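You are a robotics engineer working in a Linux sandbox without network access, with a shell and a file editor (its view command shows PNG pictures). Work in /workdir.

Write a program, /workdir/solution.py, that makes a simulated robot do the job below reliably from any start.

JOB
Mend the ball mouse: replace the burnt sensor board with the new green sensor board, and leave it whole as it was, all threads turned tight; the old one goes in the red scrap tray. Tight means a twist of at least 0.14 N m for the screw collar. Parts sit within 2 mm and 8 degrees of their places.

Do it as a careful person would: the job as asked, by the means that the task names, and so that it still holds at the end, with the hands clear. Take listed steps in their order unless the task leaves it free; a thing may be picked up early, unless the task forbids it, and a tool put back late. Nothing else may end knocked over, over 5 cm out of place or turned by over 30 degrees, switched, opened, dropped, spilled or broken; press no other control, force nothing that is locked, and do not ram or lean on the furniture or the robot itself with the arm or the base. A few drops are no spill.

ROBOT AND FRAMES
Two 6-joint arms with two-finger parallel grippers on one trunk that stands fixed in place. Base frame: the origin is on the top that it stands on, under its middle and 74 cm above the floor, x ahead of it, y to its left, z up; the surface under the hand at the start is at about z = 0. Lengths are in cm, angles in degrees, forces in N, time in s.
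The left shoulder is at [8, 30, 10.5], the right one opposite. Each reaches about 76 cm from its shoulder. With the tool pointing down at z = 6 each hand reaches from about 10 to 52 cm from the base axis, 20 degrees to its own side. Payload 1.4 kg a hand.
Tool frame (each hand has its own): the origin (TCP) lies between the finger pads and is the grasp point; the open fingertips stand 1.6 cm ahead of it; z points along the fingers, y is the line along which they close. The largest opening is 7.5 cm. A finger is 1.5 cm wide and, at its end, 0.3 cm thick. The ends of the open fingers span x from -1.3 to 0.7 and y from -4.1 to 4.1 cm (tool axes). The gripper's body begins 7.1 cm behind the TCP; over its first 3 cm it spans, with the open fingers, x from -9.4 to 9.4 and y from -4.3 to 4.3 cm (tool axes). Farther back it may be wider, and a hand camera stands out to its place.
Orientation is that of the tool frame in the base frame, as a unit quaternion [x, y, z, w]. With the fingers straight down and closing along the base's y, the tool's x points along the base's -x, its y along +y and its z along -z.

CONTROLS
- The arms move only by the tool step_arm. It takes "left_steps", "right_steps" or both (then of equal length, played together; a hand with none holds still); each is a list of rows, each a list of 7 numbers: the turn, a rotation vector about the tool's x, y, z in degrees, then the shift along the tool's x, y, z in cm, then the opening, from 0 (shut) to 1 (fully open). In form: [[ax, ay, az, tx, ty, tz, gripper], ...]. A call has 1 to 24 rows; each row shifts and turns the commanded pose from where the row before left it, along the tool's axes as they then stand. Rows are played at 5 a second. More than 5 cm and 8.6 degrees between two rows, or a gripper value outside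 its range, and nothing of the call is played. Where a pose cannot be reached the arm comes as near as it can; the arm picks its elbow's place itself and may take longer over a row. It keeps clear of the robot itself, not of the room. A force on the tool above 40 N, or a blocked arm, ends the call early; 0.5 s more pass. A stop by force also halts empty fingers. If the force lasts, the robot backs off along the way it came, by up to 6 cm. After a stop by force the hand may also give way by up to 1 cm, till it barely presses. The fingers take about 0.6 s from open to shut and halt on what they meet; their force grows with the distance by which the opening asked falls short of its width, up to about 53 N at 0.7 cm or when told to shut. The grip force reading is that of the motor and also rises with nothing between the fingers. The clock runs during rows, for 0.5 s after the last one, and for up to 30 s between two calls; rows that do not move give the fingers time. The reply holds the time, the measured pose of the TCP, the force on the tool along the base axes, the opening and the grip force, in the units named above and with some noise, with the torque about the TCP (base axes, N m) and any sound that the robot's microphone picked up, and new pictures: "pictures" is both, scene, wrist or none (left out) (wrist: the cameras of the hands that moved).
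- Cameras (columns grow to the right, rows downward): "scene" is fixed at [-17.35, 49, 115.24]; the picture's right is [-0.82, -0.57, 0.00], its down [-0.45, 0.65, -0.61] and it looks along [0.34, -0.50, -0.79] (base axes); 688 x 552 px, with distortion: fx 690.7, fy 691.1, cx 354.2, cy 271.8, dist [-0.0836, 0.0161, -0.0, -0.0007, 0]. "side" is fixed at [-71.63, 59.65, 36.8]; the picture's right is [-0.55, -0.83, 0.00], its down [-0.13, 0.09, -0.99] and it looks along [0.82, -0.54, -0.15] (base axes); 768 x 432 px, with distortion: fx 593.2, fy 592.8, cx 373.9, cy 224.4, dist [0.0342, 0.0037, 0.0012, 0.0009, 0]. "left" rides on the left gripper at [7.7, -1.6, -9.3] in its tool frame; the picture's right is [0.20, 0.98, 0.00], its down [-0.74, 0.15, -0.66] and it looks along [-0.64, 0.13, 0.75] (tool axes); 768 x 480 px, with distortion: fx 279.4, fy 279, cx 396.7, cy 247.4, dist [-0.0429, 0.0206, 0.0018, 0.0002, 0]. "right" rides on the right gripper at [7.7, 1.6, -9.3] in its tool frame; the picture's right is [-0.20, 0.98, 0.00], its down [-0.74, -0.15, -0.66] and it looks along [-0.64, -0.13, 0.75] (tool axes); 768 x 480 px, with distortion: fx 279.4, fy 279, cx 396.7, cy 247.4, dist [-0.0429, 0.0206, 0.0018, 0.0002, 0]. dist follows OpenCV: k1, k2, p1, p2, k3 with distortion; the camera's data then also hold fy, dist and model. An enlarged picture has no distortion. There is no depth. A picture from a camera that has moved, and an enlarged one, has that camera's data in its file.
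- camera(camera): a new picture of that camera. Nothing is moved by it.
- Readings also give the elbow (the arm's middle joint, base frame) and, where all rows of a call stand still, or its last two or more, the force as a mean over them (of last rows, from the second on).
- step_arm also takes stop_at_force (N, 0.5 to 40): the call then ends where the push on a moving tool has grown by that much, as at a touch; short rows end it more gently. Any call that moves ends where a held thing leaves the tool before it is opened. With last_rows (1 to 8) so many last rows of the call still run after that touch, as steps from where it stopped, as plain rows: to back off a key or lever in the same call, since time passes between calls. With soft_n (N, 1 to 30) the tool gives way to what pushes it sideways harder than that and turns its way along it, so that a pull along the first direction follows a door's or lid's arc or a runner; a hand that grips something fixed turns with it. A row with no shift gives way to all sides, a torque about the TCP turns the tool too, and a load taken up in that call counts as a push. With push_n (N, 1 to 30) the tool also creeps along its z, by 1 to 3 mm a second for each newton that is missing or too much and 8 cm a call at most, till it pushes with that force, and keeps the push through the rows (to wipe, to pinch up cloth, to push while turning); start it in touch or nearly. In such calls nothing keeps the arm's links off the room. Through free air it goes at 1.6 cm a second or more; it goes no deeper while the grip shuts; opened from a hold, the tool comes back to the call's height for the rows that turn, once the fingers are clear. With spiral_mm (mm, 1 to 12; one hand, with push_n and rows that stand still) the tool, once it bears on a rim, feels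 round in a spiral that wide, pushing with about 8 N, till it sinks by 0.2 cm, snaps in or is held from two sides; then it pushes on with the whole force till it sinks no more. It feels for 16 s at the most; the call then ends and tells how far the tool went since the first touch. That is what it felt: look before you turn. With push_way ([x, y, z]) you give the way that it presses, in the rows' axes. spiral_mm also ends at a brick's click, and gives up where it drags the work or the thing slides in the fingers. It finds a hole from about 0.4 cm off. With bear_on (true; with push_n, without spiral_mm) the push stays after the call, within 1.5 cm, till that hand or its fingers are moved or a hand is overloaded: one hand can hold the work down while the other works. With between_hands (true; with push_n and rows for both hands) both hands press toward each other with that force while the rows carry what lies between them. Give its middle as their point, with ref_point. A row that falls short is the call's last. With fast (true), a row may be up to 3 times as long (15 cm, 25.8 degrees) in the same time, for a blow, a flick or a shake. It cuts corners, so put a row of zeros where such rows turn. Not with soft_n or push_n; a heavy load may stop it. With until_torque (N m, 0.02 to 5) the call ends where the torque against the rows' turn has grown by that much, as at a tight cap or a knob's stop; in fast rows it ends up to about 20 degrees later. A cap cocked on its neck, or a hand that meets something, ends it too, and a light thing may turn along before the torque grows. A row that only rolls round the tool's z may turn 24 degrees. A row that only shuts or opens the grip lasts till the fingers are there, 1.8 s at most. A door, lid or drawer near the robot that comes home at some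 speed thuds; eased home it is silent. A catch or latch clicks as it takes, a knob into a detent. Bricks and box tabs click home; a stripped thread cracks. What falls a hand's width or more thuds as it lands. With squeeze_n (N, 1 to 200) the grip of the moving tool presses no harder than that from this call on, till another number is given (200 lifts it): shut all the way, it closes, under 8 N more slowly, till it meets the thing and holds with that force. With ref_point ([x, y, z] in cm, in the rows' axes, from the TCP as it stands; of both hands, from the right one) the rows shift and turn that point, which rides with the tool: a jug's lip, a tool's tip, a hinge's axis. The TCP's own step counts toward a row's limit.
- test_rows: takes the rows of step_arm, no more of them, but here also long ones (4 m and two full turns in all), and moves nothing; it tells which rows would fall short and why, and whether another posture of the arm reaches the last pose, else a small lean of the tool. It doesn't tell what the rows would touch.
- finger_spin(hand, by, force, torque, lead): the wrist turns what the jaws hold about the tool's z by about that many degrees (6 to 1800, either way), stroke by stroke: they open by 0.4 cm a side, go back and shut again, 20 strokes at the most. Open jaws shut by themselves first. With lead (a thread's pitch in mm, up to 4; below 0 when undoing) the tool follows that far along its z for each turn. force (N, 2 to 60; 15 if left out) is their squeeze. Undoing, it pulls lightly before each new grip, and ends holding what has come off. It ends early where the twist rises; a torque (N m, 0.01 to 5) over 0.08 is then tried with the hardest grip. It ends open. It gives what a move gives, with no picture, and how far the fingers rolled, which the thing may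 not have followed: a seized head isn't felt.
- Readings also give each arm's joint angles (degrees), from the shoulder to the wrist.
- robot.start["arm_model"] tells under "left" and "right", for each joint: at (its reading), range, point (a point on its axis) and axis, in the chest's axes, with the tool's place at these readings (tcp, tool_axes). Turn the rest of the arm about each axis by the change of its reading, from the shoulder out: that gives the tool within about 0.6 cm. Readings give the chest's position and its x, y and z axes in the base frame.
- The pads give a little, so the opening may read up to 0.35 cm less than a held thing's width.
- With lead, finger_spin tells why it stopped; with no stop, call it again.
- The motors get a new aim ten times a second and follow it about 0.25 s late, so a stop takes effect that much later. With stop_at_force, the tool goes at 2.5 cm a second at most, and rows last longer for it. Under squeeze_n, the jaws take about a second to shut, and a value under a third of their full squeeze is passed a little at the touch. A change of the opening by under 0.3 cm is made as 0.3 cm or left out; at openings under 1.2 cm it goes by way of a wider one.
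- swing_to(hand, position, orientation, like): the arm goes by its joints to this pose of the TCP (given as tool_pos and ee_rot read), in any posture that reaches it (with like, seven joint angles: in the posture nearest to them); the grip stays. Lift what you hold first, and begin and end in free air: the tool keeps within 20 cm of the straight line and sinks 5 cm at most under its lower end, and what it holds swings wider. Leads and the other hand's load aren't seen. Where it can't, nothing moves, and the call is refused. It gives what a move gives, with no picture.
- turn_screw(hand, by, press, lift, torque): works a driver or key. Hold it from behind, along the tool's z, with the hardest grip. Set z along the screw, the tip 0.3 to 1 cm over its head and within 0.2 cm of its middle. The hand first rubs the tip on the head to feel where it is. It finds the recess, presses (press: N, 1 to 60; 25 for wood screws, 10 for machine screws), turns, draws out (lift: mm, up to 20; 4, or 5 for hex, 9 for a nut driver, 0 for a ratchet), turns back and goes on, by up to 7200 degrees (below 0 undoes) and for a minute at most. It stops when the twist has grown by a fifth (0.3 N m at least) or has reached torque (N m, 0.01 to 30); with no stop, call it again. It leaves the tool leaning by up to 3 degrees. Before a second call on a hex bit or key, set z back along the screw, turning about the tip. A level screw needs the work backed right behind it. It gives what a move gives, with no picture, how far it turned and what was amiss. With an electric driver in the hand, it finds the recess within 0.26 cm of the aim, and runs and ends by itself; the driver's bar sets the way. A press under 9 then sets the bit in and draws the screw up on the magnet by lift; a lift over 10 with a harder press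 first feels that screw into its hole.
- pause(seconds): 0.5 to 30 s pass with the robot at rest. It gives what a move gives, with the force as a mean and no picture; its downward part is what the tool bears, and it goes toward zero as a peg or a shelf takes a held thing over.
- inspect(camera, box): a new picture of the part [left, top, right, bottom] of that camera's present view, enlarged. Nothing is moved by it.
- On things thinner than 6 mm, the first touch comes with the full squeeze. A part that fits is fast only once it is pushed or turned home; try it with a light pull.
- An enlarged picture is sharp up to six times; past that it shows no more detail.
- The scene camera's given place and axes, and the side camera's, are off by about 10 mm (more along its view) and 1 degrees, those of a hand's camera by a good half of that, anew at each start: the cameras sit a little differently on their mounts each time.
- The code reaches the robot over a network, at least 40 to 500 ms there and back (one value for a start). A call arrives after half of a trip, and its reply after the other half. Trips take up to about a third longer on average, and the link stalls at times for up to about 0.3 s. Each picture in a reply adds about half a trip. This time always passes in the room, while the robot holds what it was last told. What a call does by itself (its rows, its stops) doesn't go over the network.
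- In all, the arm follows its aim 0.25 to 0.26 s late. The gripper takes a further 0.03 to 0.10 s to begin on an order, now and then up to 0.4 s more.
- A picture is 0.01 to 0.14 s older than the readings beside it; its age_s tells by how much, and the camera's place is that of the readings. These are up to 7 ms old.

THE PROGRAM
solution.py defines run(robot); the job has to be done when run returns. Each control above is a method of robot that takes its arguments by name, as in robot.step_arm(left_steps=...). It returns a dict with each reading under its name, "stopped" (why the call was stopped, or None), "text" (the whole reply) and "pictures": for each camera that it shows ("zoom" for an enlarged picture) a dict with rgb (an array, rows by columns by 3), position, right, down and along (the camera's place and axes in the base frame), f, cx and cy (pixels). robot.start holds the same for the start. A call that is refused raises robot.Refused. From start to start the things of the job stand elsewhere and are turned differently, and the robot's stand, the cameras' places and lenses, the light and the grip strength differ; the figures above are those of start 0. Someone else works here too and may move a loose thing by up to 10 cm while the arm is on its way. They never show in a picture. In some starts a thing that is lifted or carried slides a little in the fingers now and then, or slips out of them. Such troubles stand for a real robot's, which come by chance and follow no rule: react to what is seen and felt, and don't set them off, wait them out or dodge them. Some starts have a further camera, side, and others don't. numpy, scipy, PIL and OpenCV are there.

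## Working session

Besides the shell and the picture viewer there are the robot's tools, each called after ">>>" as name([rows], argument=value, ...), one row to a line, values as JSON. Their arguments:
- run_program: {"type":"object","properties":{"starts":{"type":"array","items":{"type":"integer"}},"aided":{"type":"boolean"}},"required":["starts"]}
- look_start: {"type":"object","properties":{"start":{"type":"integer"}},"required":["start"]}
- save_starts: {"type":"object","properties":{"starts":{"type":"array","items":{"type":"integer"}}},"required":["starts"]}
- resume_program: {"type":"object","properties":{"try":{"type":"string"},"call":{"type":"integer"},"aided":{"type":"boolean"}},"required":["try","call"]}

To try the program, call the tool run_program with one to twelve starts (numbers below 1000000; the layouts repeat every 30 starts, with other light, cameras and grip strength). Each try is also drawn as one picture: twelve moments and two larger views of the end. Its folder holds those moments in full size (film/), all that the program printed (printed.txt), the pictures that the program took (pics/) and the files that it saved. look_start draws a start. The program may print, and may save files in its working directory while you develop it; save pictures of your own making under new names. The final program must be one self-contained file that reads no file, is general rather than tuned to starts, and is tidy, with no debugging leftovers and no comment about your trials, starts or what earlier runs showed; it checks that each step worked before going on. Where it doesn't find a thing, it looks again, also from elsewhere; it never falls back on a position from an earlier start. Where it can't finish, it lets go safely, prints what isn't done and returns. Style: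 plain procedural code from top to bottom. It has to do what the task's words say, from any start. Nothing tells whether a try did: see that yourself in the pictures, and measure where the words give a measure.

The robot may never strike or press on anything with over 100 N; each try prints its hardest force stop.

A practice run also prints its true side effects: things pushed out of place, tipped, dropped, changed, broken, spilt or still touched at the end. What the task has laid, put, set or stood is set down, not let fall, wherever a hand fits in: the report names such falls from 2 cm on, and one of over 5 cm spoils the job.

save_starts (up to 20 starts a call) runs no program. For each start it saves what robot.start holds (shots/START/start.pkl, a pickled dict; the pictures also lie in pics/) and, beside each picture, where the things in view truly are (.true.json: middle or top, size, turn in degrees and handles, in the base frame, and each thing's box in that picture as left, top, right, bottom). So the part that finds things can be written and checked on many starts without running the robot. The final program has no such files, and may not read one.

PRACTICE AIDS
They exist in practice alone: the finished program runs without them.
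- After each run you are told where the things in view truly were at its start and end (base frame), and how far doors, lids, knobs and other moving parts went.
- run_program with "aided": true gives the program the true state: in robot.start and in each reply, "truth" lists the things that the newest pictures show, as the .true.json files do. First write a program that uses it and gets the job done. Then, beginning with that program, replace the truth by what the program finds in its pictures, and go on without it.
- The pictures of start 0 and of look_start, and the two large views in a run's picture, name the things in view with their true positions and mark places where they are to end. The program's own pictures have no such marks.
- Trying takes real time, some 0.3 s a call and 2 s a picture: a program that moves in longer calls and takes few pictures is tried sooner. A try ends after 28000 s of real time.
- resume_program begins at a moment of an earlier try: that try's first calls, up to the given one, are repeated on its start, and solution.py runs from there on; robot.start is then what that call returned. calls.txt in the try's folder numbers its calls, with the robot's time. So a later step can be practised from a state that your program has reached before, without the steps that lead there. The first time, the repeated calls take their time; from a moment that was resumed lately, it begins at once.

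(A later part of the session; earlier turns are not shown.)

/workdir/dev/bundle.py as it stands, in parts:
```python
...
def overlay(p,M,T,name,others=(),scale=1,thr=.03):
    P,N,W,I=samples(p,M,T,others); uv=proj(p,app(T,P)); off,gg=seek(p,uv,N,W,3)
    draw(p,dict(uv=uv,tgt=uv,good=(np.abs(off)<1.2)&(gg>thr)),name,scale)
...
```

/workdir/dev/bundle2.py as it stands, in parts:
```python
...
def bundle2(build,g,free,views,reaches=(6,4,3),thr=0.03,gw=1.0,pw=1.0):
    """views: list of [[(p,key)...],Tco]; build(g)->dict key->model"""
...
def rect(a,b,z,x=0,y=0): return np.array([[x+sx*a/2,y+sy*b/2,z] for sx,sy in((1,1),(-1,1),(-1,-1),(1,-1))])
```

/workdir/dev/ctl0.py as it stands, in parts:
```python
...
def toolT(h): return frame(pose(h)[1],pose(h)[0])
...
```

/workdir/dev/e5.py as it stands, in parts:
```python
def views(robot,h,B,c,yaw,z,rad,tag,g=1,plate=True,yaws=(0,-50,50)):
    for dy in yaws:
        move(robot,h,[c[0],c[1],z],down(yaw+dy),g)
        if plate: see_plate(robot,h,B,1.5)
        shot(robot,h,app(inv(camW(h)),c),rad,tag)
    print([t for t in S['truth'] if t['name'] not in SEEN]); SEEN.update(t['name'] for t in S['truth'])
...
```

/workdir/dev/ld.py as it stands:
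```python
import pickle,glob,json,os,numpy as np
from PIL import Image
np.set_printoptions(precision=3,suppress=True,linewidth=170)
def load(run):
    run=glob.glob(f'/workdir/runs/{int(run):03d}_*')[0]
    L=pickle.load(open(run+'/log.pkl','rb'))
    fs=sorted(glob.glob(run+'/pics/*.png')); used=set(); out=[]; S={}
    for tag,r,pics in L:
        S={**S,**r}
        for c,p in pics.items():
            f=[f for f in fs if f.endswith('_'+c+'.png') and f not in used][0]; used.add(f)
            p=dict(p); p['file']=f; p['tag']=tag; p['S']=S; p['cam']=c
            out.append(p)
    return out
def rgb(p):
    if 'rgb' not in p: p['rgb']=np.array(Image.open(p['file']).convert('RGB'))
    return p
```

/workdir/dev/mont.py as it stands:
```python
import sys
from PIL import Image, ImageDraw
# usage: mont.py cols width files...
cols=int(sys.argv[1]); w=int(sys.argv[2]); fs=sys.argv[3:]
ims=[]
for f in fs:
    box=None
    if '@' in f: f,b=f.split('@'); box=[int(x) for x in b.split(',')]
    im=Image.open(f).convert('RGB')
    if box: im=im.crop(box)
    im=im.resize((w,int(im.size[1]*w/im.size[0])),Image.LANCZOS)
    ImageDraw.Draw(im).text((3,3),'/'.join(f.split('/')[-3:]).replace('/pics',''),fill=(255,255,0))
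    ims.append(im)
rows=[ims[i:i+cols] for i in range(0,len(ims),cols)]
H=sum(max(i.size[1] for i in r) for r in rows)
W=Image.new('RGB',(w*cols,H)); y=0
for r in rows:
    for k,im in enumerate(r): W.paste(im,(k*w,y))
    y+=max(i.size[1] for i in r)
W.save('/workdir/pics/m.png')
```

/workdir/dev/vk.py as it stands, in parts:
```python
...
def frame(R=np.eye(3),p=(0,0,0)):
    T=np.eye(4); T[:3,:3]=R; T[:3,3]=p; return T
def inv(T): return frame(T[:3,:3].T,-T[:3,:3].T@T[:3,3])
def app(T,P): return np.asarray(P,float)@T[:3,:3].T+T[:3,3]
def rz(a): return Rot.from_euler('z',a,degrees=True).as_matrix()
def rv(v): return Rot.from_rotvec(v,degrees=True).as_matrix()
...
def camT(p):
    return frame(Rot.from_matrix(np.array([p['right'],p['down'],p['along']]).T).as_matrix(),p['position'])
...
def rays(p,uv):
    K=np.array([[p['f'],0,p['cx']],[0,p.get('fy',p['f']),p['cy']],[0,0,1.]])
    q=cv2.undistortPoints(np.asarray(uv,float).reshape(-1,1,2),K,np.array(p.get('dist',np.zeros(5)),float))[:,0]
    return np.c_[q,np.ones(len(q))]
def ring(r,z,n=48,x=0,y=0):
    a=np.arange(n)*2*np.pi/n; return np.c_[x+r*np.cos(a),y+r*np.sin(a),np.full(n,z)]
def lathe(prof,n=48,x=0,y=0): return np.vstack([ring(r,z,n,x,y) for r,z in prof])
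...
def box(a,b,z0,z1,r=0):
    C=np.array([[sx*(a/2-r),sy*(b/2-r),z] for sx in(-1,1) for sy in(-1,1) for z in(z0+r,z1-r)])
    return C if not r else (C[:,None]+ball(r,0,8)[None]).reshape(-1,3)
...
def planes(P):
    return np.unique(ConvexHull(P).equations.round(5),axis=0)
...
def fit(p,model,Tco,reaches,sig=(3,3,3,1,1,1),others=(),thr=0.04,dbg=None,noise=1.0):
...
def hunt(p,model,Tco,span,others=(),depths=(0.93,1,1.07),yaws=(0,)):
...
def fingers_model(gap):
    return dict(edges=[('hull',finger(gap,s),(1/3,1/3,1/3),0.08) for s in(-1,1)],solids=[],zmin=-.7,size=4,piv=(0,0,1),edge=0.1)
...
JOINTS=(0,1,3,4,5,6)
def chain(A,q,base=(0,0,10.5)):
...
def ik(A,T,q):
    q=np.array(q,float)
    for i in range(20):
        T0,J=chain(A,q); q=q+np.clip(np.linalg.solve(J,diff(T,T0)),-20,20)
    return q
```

View /workdir/pics/m.png

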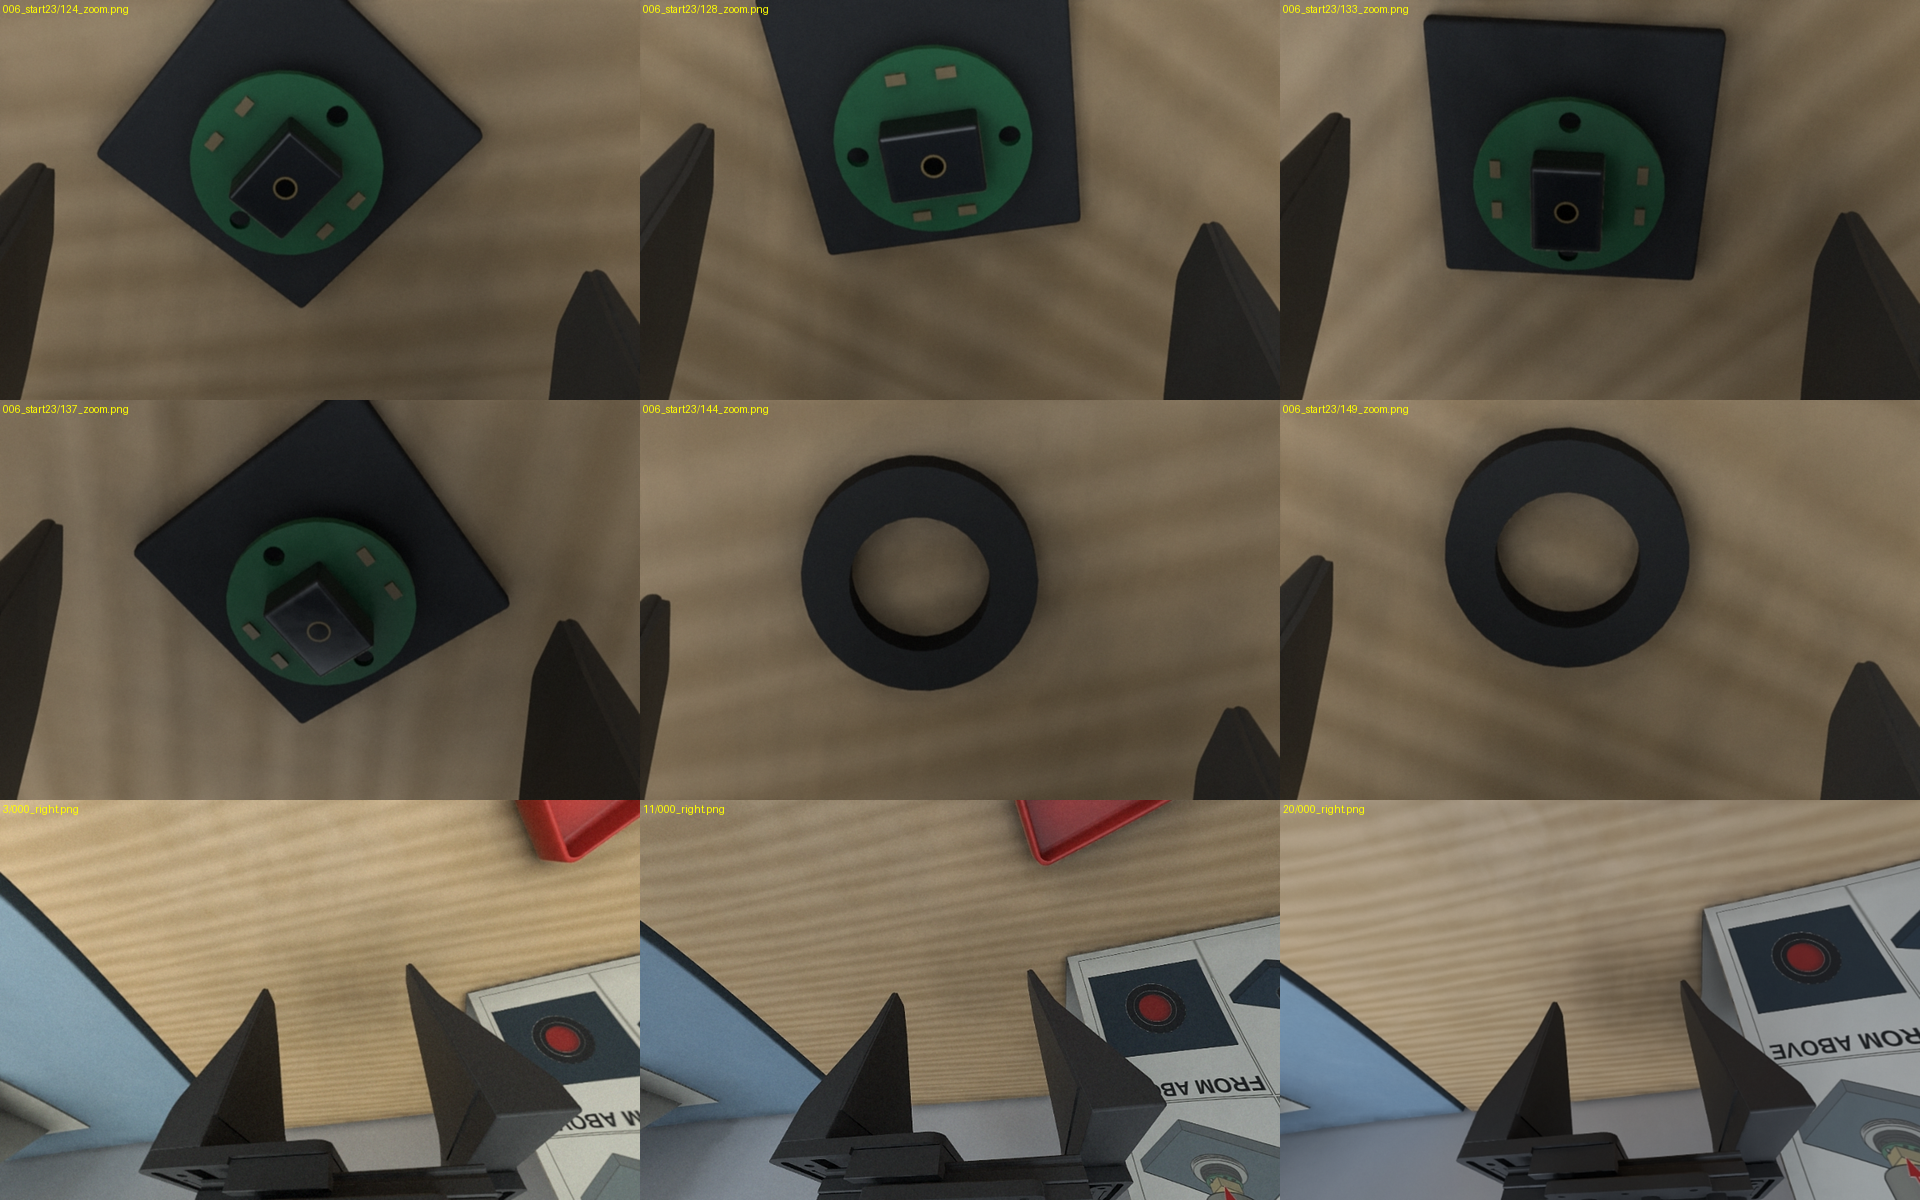

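```bash
cd /workdir; cat > dev/t7.py <<'EOF'
import sys; sys.path.insert(0,'dev')
from ld import *; from bundle2 import *
BL=(.5,0,-.5); DK=(1/3,1/3,1/3); BR=(-1/3,-1/3,-1/3); RED=(-.6,.3,.3); ANY=(0,0,0); YEL=(-.3,-.3,.6); GRN=(.4,-.7,.3)
def build(g):
    M={}
    z=1.2
    brd=lathe([(g['br'],z),(g['br'],z+g['bz'])],64); chip=box(g['cx'],g['cy'],g['bz']+z,g['cz']+z,.04)
    pads=[('loop',rect(g['pa'],g['pb'],z+g['pz'],sx*g['px'],sy*g['py']),(-.8,.4,0),.06) for sx in(-1,1) for sy in(-1,1)]
    holes=[('loop',ring(g['hr'],z+g['bz'],24,s*g['hx'],0),(-.4,.7,-.3),.06) for s in(-1,1)]
    M['board']=dict(edges=[('hull',box(5,5,0,g['rh'],.08),DK,.15),('hull',brd,GRN,.1),('hull',chip,(-.4,.7,-.3),.08),('loop',ring(g['gr'],z+g['cz'],32),BR,.06)]+pads+holes,solids=[planes(brd),planes(chip)],size=4,piv=(0,0,1.2))
    M['ring']=dict(edges=[('hull',lathe([(2,0),(2,g['oh'])],64),DK,.12),('loop',ring(g['oi'],g['oh'],64),BR,.12)],solids=[],size=4)
    col=lathe([(g['r'],0),(g['r'],g['zs']),(g['rt'],g['zt'])],64)
    M['t_collar']=dict(edges=[('hull',col,DK,.2),('loop',ring(g['rt'],g['zt'],64),ANY,.2),('loop',ring(g['ri'],g['zt'],64),DK,.2)],solids=[],size=6,piv=(0,0,3))
    cup=lathe([(g['ub'],g['u0']),(2.438,3.66)],64)
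    M['t_seat']=dict(edges=[('hull',cup,(.5,0,-.5),.15),('loop',ring(2.438,3.66,64),(0,0,-1),.15),('loop',ring(g['ui'],3.66,64),ANY,.15),('loop',ring(g['uh'],g['uhz'],48),DK,.1)],solids=[],size=5,piv=(0,0,3))
    lens=box(2.146,g['ly'],g['l0'],1.05,.04)
    M['t_lens']=dict(edges=[('hull',lens,YEL,.08),('loop',ring(g['er'],1.05,32),DK,.06)],solids=[],size=2.5,piv=(0,0,1))
    return M
g=dict(br=1.67,bz=.16,cx=1.6,cy=1.2,cz=.87,pa=.33,pb=.2,pz=.2,px=.41,py=1.27,hr=.18,hx=1.29,gr=.21,rh=.3,oh=.6,oi=1.2,r=2.9,zs=4.2,rt=2.11,zt=5.9,ri=1.6,ub=2.438,u0=0,ui=1.72,uh=.8,uhz=2.74,ly=1.946,l0=0,er=.394)
M=build(g); views=[]
pos={'board':([38.8,16.3,0],-51),'ring':([23.8,20,0],0)}
for run in(6,12):
  L=load(run)
  for p in L:
    if p['tag'] in M and p['cam']=='zoom':
        rgb(p); m=M[p['tag']]
        if run==6: P,yaw=pos[p['tag']]; yaws=(-5,0,5)
        else: P,yaw={'t_seat':([32,27,0],0),'t_lens':([23,31,0],0),'t_collar':([16,12,0],0)}[p['tag']]; yaws=range(0,180,8) if p['tag']=='t_lens' else (0,)
        T=inv(camT(p))@frame(rz(yaw),P); c=app(T,m.get('piv',(0,0,0))); r=rays(p,[[384,240]])[0]; T=frame(p=r*c[2]-c)@T
        T,s=hunt(p,m,T,2.5,depths=np.linspace(.8,1.2,11),yaws=yaws); T,q=fit(p,m,T,(20,10,5,3),sig=(5,5,5,1,1,1))
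        print(p['tag'],round(s,2),round(q,2)); views.append([[(p,p['tag'])],T])
g=bundle2(build,g,list(g),views,(8,5,3,3),pw=.1)
M=build(g)
for k,(ps,T) in enumerate(views): overlay(ps[0][0],M[ps[0][1]],T,f'pics/d{k}.png')
EOF
time python dev/t7.py;  python dev/mont.py 3 640 pics/d{0,1,2,4,8,11,12,14,15}.png
```

```text
board 0.77 0.81
board 0.67 0.79
board 0.84 0.8
board 0.79 0.8
ring 0.9 0.79
ring 0.88 0.8
ring 0.9 0.8
ring 0.8 0.8
t_seat 0.65 0.76
t_seat 0.62 0.73
t_seat 0.67 0.76
t_lens 0.78 0.88
t_lens 0.69 0.86
t_lens 0.76 0.7
t_collar 0.74 0.75
t_collar 0.74 0.78
t_collar 0.73 0.73
br=1.665(0.001) bz=0.154(0.004) cx=1.587(0.002) cy=1.186(0.002) cz=0.854(0.003) pa=0.330(0.002) pb=0.192(0.001) pz=0.228(0.003) px=0.401(0.001) py=1.253(0.001) hr=0.155(0.001) hx=1.283(0.002) gr=0.210(0.001) rh=0.367(0.006) oh=0.571(0.006) oi=1.197(0.002) r=2.998(0.035) zs=4.269(0.049) rt=2.119(0.025) zt=5.783(0.066) ri=1.623(0.019) ub=2.437(0.002) u0=-0.064(0.008) ui=1.721(0.001) uh=0.796(0.001) uhz=2.744(0.002) ly=1.942(0.001) l0=-0.044(0.003) er=0.405(0.000)
n/median/mad: [('board0', 471, 0.01, 0.06), ('board1', 428, 0.01, 0.18), ('board2', 330, -0.02, 0.53), ('board3', 84, 0.0, 0.09), ('board4', 68, -0.01, 0.08), ('board5', 68, 0.01, 0.11), ('board6', 68, 0.03, 0.08), ('board7', 68, -0.02, 0.09), ('board8', 51, -0.09, 0.29), ('board9', 44, -0.48, 0.67), ('ring0', 456, -0.02, 0.14), ('ring1', 116, -0.02, 0.1), ('t_collar0', 437, -0.09, 0.39), ('t_collar1', 197, 0.03, 0.14), ('t_collar2', 150, -0.02, 0.4), ('t_lens0', 358, 0.01, 0.15), ('t_lens1', 126, -0.01, 0.15), ('t_seat0', 420, 0.07, 0.13), ('t_seat1', 306, -0.09, 0.13), ('t_seat2', 182, 0.0, 0.09), ('t_seat3', 147, -0.0, 0.11)]
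real	0m12.284s
user	0m12.416s
sys	0m0.152s
```

View /workdir/pics/m.png

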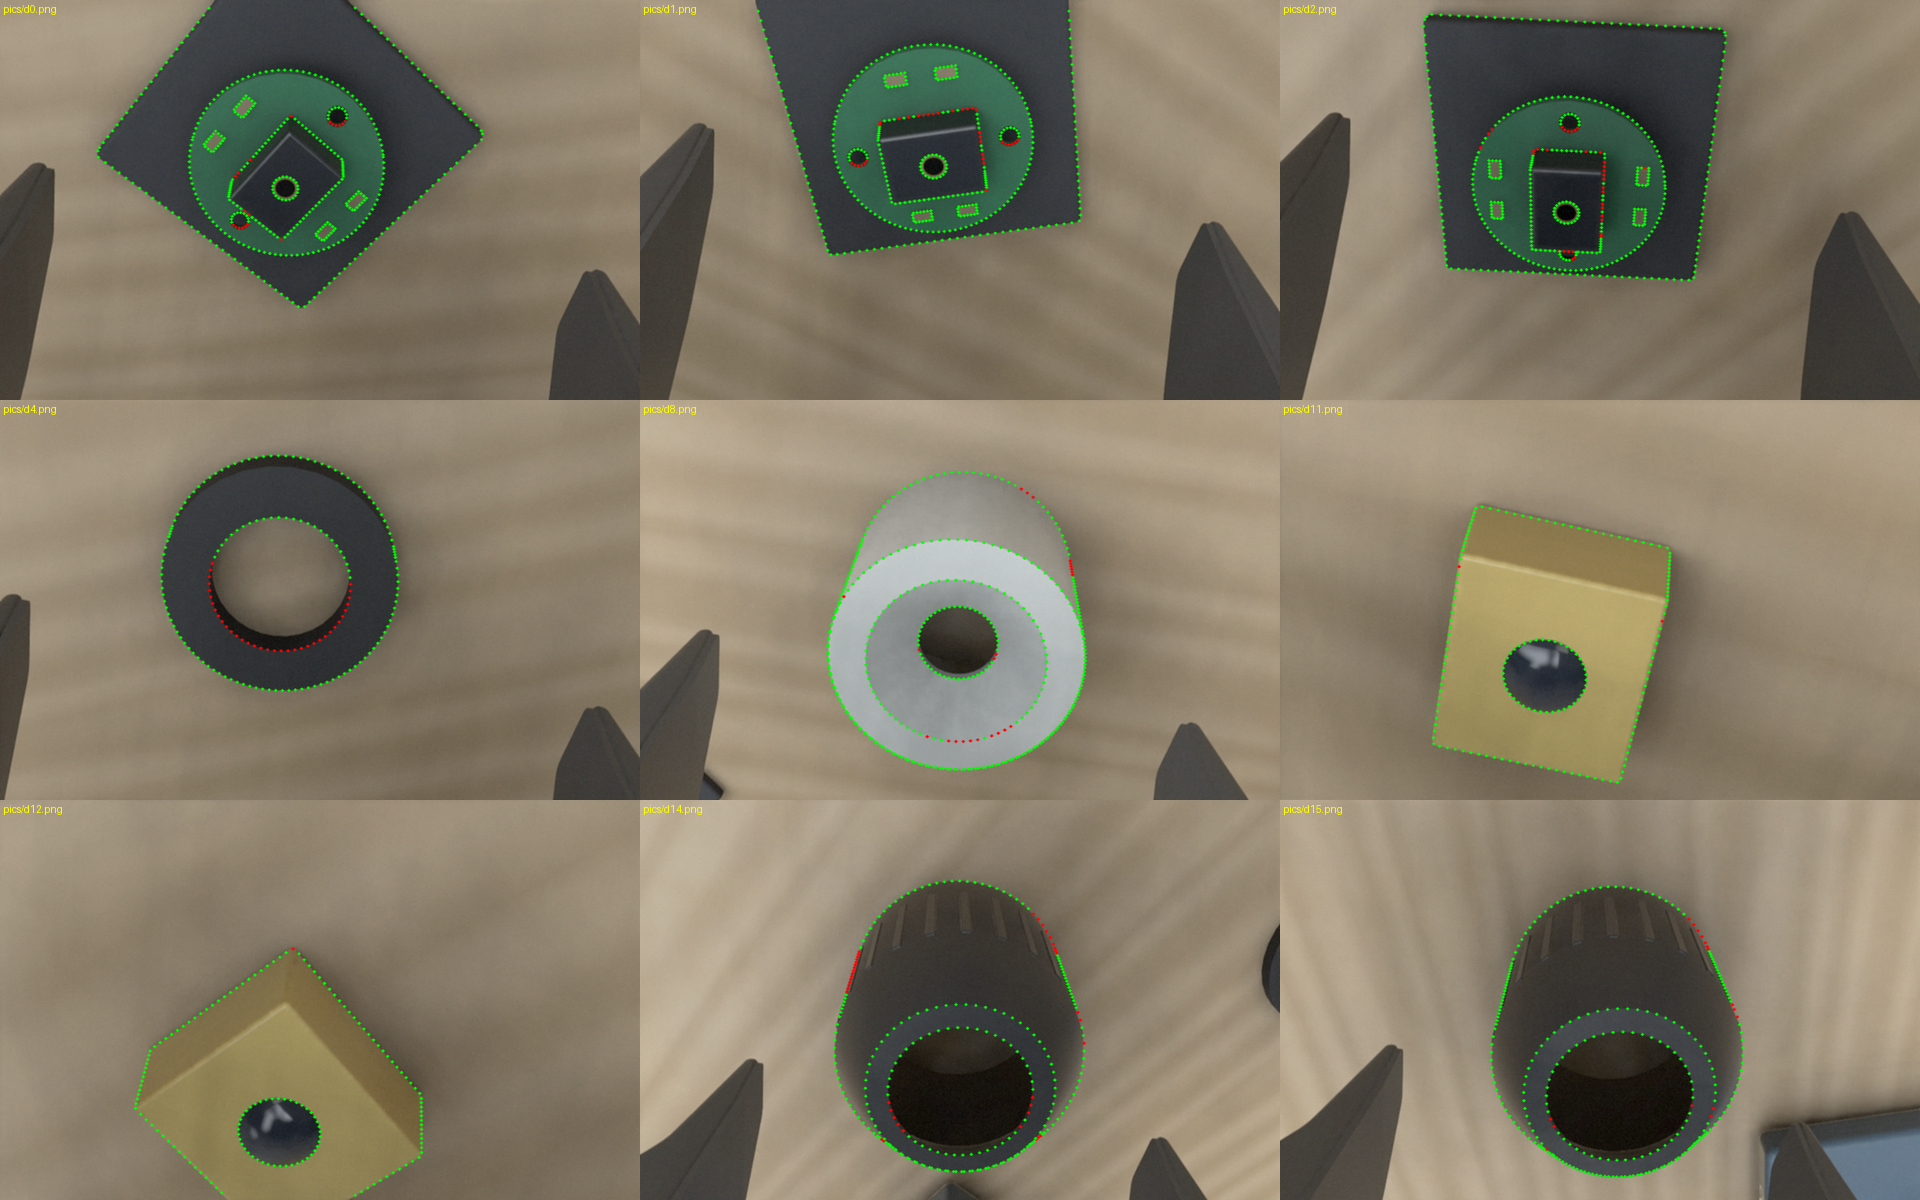

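```bash
cd /workdir; cat > dev/t8.py <<'EOF'
import sys; sys.path.insert(0,'dev')
from ld import *; from bundle2 import *; from vk import chain,ik,diff,JOINTS
import os
BL=(.5,0,-.5); DK=(1/3,1/3,1/3); BR=(-1/3,-1/3,-1/3); ANY=(0,0,0); YEL=(-.3,-.3,.6)
PL=dict(edges=[('hull',box(10,12.02,.97,1.57,.25),BL,.25)],solids=[planes(lathe([(3.1,1.5),(3.1,6),(1,8.4)]))],size=10,edge=.03)
col=lathe([(2.97,0),(2.97,4.25),(2.11,5.78)],64); cup=lathe([(2.438,0),(2.438,3.7)],64)
M={'plate':PL,'t_collar':dict(edges=[('hull',col,DK,.2),('loop',ring(2.11,5.78,64),ANY,.2),('loop',ring(1.615,5.78,64),DK,.2)],solids=[],size=6,piv=(0,0,3)),
't_seat':dict(edges=[('hull',cup,(.5,0,-.5),.15),('loop',ring(2.438,3.7,64),(0,0,-1),.15),('loop',ring(1.721,3.7,64),ANY,.15),('loop',ring(.797,2.785,48),DK,.1)],solids=[],size=5,piv=(0,0,3)),
't_lens':dict(edges=[('hull',box(2.146,1.944,0,1.08,.04),YEL,.08),('loop',ring(.4,1.08,32),DK,.06)],solids=[],size=2.5,piv=(0,0,1))}
L=load(12); S0=L[0]['S']; A=S0['arm_model']['left']
p0=[p for p in L if p['tag']=='c'][0]; RM=inv(toolT(S0,'left'))@camT(p0)
p=rgb([p for p in L if p['tag']=='fing'][0]); F=fingers_model(7.49); T1,s=hunt(p,F,inv(RM),2.5,depths=np.linspace(.85,1.15,9)); T,q=fit(p,F,T1,(10,5,3),sig=(.3,.3,.3,1,1,1),thr=0.08); MT=inv(T)
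obs=[]
for p in L:
    if p['tag'] in M:
        rgb(p); m=M[p['tag']]
        if p['tag']=='plate':
            T=inv(camT(p))@frame(p=[25.8,1,0]); T,s=hunt(p,m,T,4); T,q=fit(p,m,T,(20,10,5,3),thr=.02)
        else:
            P={'t_seat':[32,27,0],'t_lens':[23,31,0],'t_collar':[16,12,0]}[p['tag']]; yaws=range(0,180,8) if p['tag']=='t_lens' else (0,)
            T=inv(camT(p))@frame(p=P); c=app(T,m['piv']); r=rays(p,[[384,240]])[0]; T=frame(p=r*c[2]-c)@T
            T,s=hunt(p,m,T,2.5,depths=np.linspace(.8,1.2,11),yaws=yaws); T,q=fit(p,m,T,(20,10,5,3),sig=(5,5,5,1,1,1))
        qr=ik(A,camT(p)@inv(RM),np.array(p['S']['left_joint angles'])[list(JOINTS)])
        obs.append((p['tag'],qr,T,q,p['S']['left_finger_gap']))
pickle.dump((A,RM,MT,obs),open('dev/o12.pkl','wb'))
EOF
python dev/t8.py
cat > dev/t9.py <<'EOF'
import sys,pickle; sys.path.insert(0,'dev')
from vk import *
np.set_printoptions(precision=2,suppress=True,linewidth=200)
A,RM,MT,obs=pickle.load(open('dev/o12.pkl','rb'))
def tool(q,x): return chain(A,q+x[:6])[0]@frame(rv(x[6:9]),x[9:12])
x=np.zeros(15); P=np.diag(np.r_[1.5,1.5,1.5,2,2,2,.7,.7,.7,.3,.3,.3,1,1,1]**2); last=None; ql=None
for tag,q,T,k,gap in obs:
    def h(x):
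        Wd=tool(q,x)@MT@T
        return np.r_[Wd[0,2]*57.3,Wd[1,2]*57.3,Wd[2,3],Wd[0,3]-x[12],Wd[1,3]-x[13],(np.degrees(np.arctan2(Wd[1,0],Wd[0,0]))-x[14]+90)%180-90]
    if ql is not None: P[:6,:6]+=np.diag(.08**2+(.003*(q-ql))**2+ .03**2*np.abs(q-ql))
    ql=q
    if tag!=last:
        x[12:]+=h(x)[3:]; P[12:]=0; P[:,12:]=0; P[12:,12:]=np.eye(3)*100; last=tag
    P[12:,12:]+=np.diag([.02,.02,.1])**2
    r=h(x); H=np.stack([(h(x+e*1e-3)-r)/1e-3 for e in np.eye(15)],1)
    R=np.diag(np.r_[.3,.3,.05,.04,.04,.2]**2) if tag=='plate' else np.diag(np.r_[1,1,.1,.1,.1,100]**2)
    K=P@H.T@np.linalg.inv(H@P@H.T+R); x=x-K@r; P=P-K@H@P
    print(tag,'%.2f %.1f'%(k,gap),q.round(),r)
print(x)
EOF
python dev/t9.py
```

```text
plate 1.00 7.5 [56. 28. 69. 83. 90.  0.] [-2.06  2.95  0.08  0.    0.    0.  ]
plate 0.99 7.5 [ 65.  16.  90.  71.  91. -83.] [-0.14  0.35  0.11  0.18 -0.36  0.17]
plate 0.90 7.5 [ 65.  19. 100.  57.  90. -83.] [-0.12 -0.09  0.08 -0.06 -0.01  0.08]
plate 0.91 7.5 [ 65.  19. 101.  57.  90. -83.] [-0.04 -0.07  0.    0.02  0.01  0.6 ]
plate 0.91 7.5 [ 65.  18. 100.  58.  90. -82.] [-0.13 -0.07  0.03 -0.05 -0.03  0.21]
plate 0.91 7.5 [ 65.  18. 100.  58.  90. -82.] [-0.05 -0.16 -0.02 -0.01  0.    0.05]
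plate 0.91 7.5 [ 65.  18. 100.  58.  90. -83.] [ 0.14  0.04 -0.02  0.    0.01  0.05]
plate 0.92 7.5 [ 65.  18. 100.  58.  90. -83.] [ 0.08 -0.03  0.02 -0.    0.01  0.05]
plate 0.92 7.5 [ 65.  18. 100.  58.  90. -82.] [ 0.04  0.01 -0.    0.01  0.01  0.09]
plate 0.92 7.5 [ 65.  18. 100.  58.  90. -82.] [ 0.02  0.06  0.    0.01 -0.01  0.01]
plate 0.92 7.5 [ 65.  18. 100.  58.  90. -82.] [ 0.02 -0.01  0.    0.02  0.02  0.05]
plate 0.93 5.8 [58. 27. 85. 65. 90.  1.] [ 0.09  0.01 -0.01  0.04 -0.03  0.11]
plate 0.91 5.8 [57. 25. 83. 68. 90.  1.] [-0.13  0.14 -0.01  0.08  0.03  0.1 ]
plate 0.78 5.8 [57. 24. 79. 72. 90.  0.] [-0.04  0.07 -0.03  0.03 -0.03 -0.13]
plate 0.75 5.8 [57. 24. 74. 77. 90.  0.] [-0.06 -0.01 -0.05  0.06  0.04 -0.  ]
plate 1.00 7.5 [58. 24. 76. 74. 90.  0.] [ 0.04  0.03 -0.03  0.06  0.02  0.1 ]
plate 1.00 7.5 [ 62.  22.  81.  74.  90. -45.] [ 0.15  0.18  0.04 -0.17 -0.08 -0.3 ]
plate 1.00 7.5 [53. 22. 81. 74. 90. 44.] [ 0.02 -0.16 -0.07  0.1   0.05  0.21]
plate 0.99 7.5 [57. 25. 78. 72. 91.  0.] [ 0.01 -0.07  0.05 -0.12 -0.02 -0.24]
plate 1.00 7.5 [ 63.  23.  84.  69.  91. -44.] [-0.07  0.13  0.07  0.04 -0.04 -0.09]
plate 1.00 7.5 [52. 22. 83. 71. 89. 45.] [ 0.04 -0.18 -0.05  0.08  0.06  0.32]
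plate 0.97 7.5 [57. 25. 83. 67. 90.  0.] [ 0.06 -0.15 -0.01 -0.08  0.   -0.13]
plate 1.00 7.5 [ 63.  23.  88.  66.  91. -44.] [-0.    0.14  0.06 -0.02 -0.07 -0.15]
plate 0.85 7.5 [52. 23. 88. 66. 89. 44.] [ 0.07 -0.18 -0.05 -0.    0.03  0.26]
plate 0.88 3.3 [ 61.  24.  84.  68.  91. -29.] [-0.28  0.14  0.04 -0.01 -0.03 -0.27]
plate 0.95 3.3 [ 61.  24.  90.  61.  90. -30.] [ 0.56  0.16  0.05 -0.06 -0.03 -0.04]
plate 0.96 7.5 [58. 25. 85. 66. 90.  0.] [-0.13  0.02 -0.03 -0.02  0.03  0.02]
plate 0.90 7.5 [ 63.  23.  89.  64.  91. -44.] [-0.1   0.08  0.01  0.02 -0.05 -0.08]
plate 0.85 7.5 [53. 23. 89. 65. 89. 45.] [ 0.07 -0.25 -0.08  0.06  0.06  0.31]
plate 0.90 3.0 [ 61.  24.  84.  68.  91. -30.] [-0.27  0.17  0.03  0.   -0.   -0.2 ]
plate 0.98 2.6 [ 61.  25.  89.  62.  90. -30.] [-0.16  0.14  0.02 -0.01 -0.02  0.03]
plate 0.94 7.5 [58. 26. 83. 69. 89.  0.] [-0.04  0.13  0.02 -0.09 -0.01 -0.09]
plate 0.96 7.5 [ 62.  23.  90.  63.  90. -35.] [-0.09 -0.04  0.02  0.06 -0.03 -0.01]
plate 0.92 7.5 [ 65.  18.  96.  62.  90. -73.] [ 0.34  0.08 -0.03  0.03  0.05  0.01]
plate 0.89 7.5 [54. 24. 87. 65. 89. 36.] [-0.14 -0.05 -0.03  0.06 -0.    0.38]
plate 0.92 7.5 [51. 18. 96. 61. 90. 74.] [ 0.07 -0.34 -0.11 -0.08  0.02 -0.11]
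t_seat 0.77 7.5 [  8.   6. 110.  61.  88.   0.] [ 0.43 -0.39 -0.32  0.    0.    0.  ]
t_seat 0.73 7.5 [ 14.   4. 113.  61.  88. -43.] [ 0.14 -0.16 -0.09  0.02 -0.06 -0.96]
t_seat 0.76 7.5 [  2.   3. 113.  60.  88.  43.] [ 0.32 -0.43 -0.11 -0.04  0.13  0.46]
t_lens 1.00 7.5 [ -2. -11. 136.  52.  88.   0.] [ 0.   -0.5  -0.21  0.    0.    0.  ]
t_lens 0.98 7.5 [  8. -13. 137.  53.  88. -40.] [ 0.26 -0.43 -0.04 -0.04 -0.04  0.03]
t_lens 0.81 7.5 [-11. -14. 139.  53.  88.  40.] [ 0.65 -0.68 -0.03 -0.1   0.19  0.29]
t_collar 0.83 7.5 [ 64.  -6. 116.  66.  91.   1.] [-0.2   0.31  0.5   0.    0.    0.  ]
t_collar 0.94 7.5 [ 73.  -9. 120.  66.  92. -40.] [ 0.09  0.08  0.27  0.1   0.   -0.54]
t_collar 0.91 7.5 [ 56. -10. 120.  66.  91.  43.] [ 0.46 -0.36  0.16 -0.13 -0.01  0.47]
[-0.18  0.74  0.92  2.1  -0.43  1.36 -0.01  0.32 -0.17  0.02 -0.03 -0.32 15.18 12.    3.36]
```

```bash
cd /workdir; cat > dev/t10.py <<'EOF'
import sys,pickle,json,glob; sys.path.insert(0,'dev')
from vk import *
np.set_printoptions(precision=1,suppress=True,linewidth=200)
def down(yaw,tilt=0): return rz(yaw)@rv([0,-tilt,0])@np.diag([-1.,1,-1])
G=np.array([[x,y,z] for x in(-9.4,9.4) for y in(-4.3,4.3) for z in(-7.1,-10.1)]+[[-9.4,y,-5] for y in(-3.5,3.5)]+[[-4.5,y,-1.2] for y in(-2,2)])
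for s in range(30):
    st=pickle.load(open(f'shots/{s}/start.pkl','rb')); T={}
    for f in glob.glob(f'shots/{s}/pics/*.true.json'):
        for t in json.load(open(f))['things']: T[t['name']]=t
    lf=T['leaflet']; L=inv(frame(rz(lf['yaw']),[*lf['centre'][:2],0]))
    def room(Tt):
        P=app(L@Tt,G); d=(-P[:,1]-9.65*(1-P[:,2]/26.5))*.94; e=np.abs(P[:,0])-21
        return np.where(e>0,np.hypot(e,d.clip(0)),d).min()
    def margin(h,Tt):
        A=st['arm_model'][h]; sy=30 if h=='left' else -30
        a=np.degrees(np.arctan2(Tt[1,3]-sy,Tt[0,3]-6)); y=np.degrees(np.arctan2(-Tt[1,0],-Tt[0,0]))
        q=ik(A,Tt,[-a,20,90,70,90,(y-a+180)%360-180]); return np.array([88-q[3],118-abs(q[5])])
    g=T['green sensor board']; m=T['red ball']['centre']
    out=f"{s:2d} m {m[0]:.0f} {m[1]:3.0f} g {g['centre'][0]:.0f} {g['centre'][1]:3.0f} y{g['yaw']:.0f} |"
    for tilt in(0,10,20):
        P=frame(down(g['yaw'],tilt),[*g['centre'][:2],3.2]); Q=frame(down(-90,tilt),[*m[:2],7])
        out+=f" t{tilt}: room {room(P):4.1f} pick {margin('left',P)} put {margin('left',Q)[0]:.0f} R {margin('right',frame(down(90,tilt),[*m[:2],7]))[0]:.0f}|"
    h='left' if m[1]>0 else 'right'
    out+=' spin %.1f'%min(room(frame(down(y),[*m[:2],4.6])) for y in range(0,360,10))
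    print(out)
EOF
python dev/t10.py
```

```text
 0 m 31  -9 g 27   3 y-79 | t0: room 18.2 pick [27.1 94.3] put -11 R 22| t10: room 18.1 pick [38.7 92.8] put 14 R 29| t20: room 17.6 pick [50.4 91.6] put 30 R 37| spin 11.2
 1 m 26  -4 g 33  15 y-68 | t0: room  6.3 pick [31.2 83.6] put 13 R 21| t10: room  7.1 pick [40.1 81. ] put 26 R 31| t20: room  7.8 pick [48.9 78.7] put 38 R 40| spin 11.9
 2 m 26   6 g 33  24 y-102 | t0: room  9.1 pick [33.9 37.8] put 22 R 9| t10: room  8.3 pick [33.5 31.9] put 31 R 24| t20: room  7.5 pick [32.  25.5] put 40 R 37| spin 12.1
 3 m 31   6 g 37  31 y-101 | t0: room  9.7 pick [33.1 23.8] put 20 R 3| t10: room  9.9 pick [30.  18.2] put 29 R 19| t20: room 10.2 pick [25.8 12. ] put 37 R 33| spin 10.2
 4 m 31   1 g 46  22 y-64 | t0: room  2.5 pick [20.  69.8] put 15 R 13| t10: room  3.6 pick [29.4 67.3] put 26 R 25| t20: room  4.8 pick [38.3 65.2] put 37 R 36| spin 12.0
 5 m 31  -4 g 37  11 y-98 | t0: room  8.8 pick [27.7 57.7] put 8 R 18| t10: room  8.0 pick [32.8 54. ] put 22 R 28| t20: room  7.4 pick [37.4 50.5] put 35 R 37| spin 10.6
 6 m 26   6 g 39  23 y-96 | t0: room  8.6 pick [31.1 41. ] put 22 R 9| t10: room  8.8 pick [31.9 36.2] put 31 R 24| t20: room  8.6 pick [31.7 31.1] put 40 R 37| spin 13.2
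 7 m 31  11 g 35  23 y-114 | t0: room  7.4 pick [33.4 26.3] put 23 R -38| t10: room  7.5 pick [30.8 20.6] put 30 R 8| t20: room  7.7 pick [27.1 14.3] put 36 R 27| spin 8.4
 8 m 31   1 g 40  17 y-75 | t0: room  3.9 pick [26.8 68.9] put 15 R 13| t10: room  4.7 pick [34.5 65.8] put 26 R 25| t20: room  5.4 pick [41.9 63.2] put 37 R 36| spin 9.2
 9 m 31  -4 g 38  19 y-103 | t0: room  9.4 pick [30.8 41. ] put 8 R 18| t10: room  9.6 pick [31.7 36.3] put 22 R 28| t20: room  9.7 pick [31.5 31.3] put 35 R 37| spin 10.8
10 m 26   6 g 32  28 y-94 | t0: room 10.5 pick [34.3 37.5] put 22 R 9| t10: room 10.6 pick [33.6 31.2] put 31 R 24| t20: room 10.3 pick [31.8 24.3] put 40 R 37| spin 9.2
11 m 31   1 g 38  19 y-120 | t0: room  4.3 pick [31.5 23.7] put 15 R 13| t10: room  5.2 pick [28.4 18.6] put 26 R 25| t20: room  5.8 pick [24.2 12.9] put 37 R 36| spin 6.7
12 m 31   1 g 38  20 y-68 | t0: room  3.8 pick [29.2 73.1] put 15 R 13| t10: room  4.7 pick [37.1 70. ] put 26 R 25| t20: room  5.6 pick [44.7 67.4] put 37 R 36| spin 8.1
13 m 26   6 g 38  17 y-99 | t0: room  6.6 pick [29.4 48.4] put 22 R 9| t10: room  5.9 pick [32.2 44.1] put 31 R 24| t20: room  5.4 pick [34.1 39.8] put 40 R 37| spin 13.0
14 m 31   1 g 40  19 y-64 | t0: room  3.4 pick [26.9 77.4] put 15 R 13| t10: room  4.3 pick [36.2 74.8] put 26 R 25| t20: room  5.1 pick [45.3 72.7] put 37 R 36| spin 10.4
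15 m 31   6 g 36  19 y-91 | t0: room 11.0 pick [31.8 54.2] put 20 R 3| t10: room 11.7 pick [35.3 49.7] put 29 R 19| t20: room 11.8 pick [38.  45.2] put 37 R 33| spin 9.2
16 m 26   6 g 32  31 y-80 | t0: room  6.8 pick [34.2 44.9] put 22 R 9| t10: room  7.5 pick [34.9 38.9] put 31 R 24| t20: room  8.3 pick [34.6 32.4] put 40 R 37| spin 7.4
17 m 31   1 g 38  23 y-100 | t0: room 12.3 pick [31.5 37.8] put 15 R 13| t10: room 12.6 pick [31.5 32.8] put 26 R 25| t20: room 12.8 pick [30.5 27.5] put 37 R 36| spin 10.5
18 m 31  -9 g 38   5 y-61 | t0: room  7.4 pick [17.7 97. ] put -11 R 22| t10: room  8.5 pick [32.4 95.8] put 14 R 29| t20: room  9.8 pick [46.5 95.2] put 30 R 37| spin 11.2
19 m 26   6 g 32  26 y-100 | t0: room  7.0 pick [34.2 35.3] put 22 R 9| t10: room  6.8 pick [33.2 28.9] put 31 R 24| t20: room  6.6 pick [31.  22.1] put 40 R 37| spin 9.8
20 m 26  -4 g 32  13 y-112 | t0: room  3.2 pick [32.3 47.5] put 13 R 21| t10: room  2.2 pick [34.3 42.6] put 26 R 31| t20: room  1.7 pick [35.4 37.6] put 38 R 40| spin 6.2
21 m 31   1 g 36  22 y-109 | t0: room 10.7 pick [33.  31.6] put 15 R 13| t10: room  9.9 pick [31.5 26.1] put 26 R 25| t20: room  9.2 pick [28.9 20.1] put 37 R 36| spin 9.7
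22 m 26  -9 g 34   7 y-73 | t0: room  5.1 pick [25.3 88.5] put 2 R 24| t10: room  6.0 pick [36.8 86.7] put 20 R 31| t20: room  7.0 pick [48.2 85.4] put 35 R 39| spin 8.3
23 m 26   1 g 39  16 y-51 | t0: room  0.5 pick [26.1 92.7] put 19 R 17| t10: room  1.9 pick [37.9 91.1] put 30 R 28| t20: room  3.4 pick [49.6 89.9] put 40 R 40| spin 12.3
24 m 31   1 g 37  13 y-115 | t0: room  4.5 pick [29.4 38.5] put 15 R 13| t10: room  3.4 pick [29.8 33.9] put 26 R 25| t20: room  2.4 pick [29.3 29.1] put 37 R 36| spin 8.9
25 m 31   1 g 36  15 y-68 | t0: room  6.3 pick [28.4 81.1] put 15 R 13| t10: room  7.0 pick [37.9 78.6] put 26 R 25| t20: room  7.7 pick [47.3 76.6] put 37 R 36| spin 9.8
26 m 31   1 g 38  14 y-118 | t0: room  2.1 pick [29.3 33.7] put 15 R 13| t10: room  0.9 pick [28.6 29.1] put 26 R 25| t20: room -0.2 pick [26.8 24.1] put 37 R 36| spin 10.3
27 m 31  11 g 37  23 y-54 | t0: room  4.6 pick [30. 82.] put 23 R -15| t10: room  5.7 pick [39.1 79.4] put 30 R 8| t20: room  6.8 pick [48.2 77.2] put 36 R 27| spin 9.4
28 m 31   1 g 39  19 y-110 | t0: room  8.6 pick [30.8 33.5] put 15 R 13| t10: room  8.8 pick [29.9 28.6] put 26 R 25| t20: room  9.0 pick [28.  23.3] put 37 R 36| spin 10.0
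29 m 31   1 g 35  24 y-86 | t0: room 10.8 pick [32.7 50.8] put 15 R 13| t10: room 12.0 pick [35.3 45.9] put 26 R 25| t20: room 13.2 pick [36.9 40.8] put 37 R 36| spin 8.7
```

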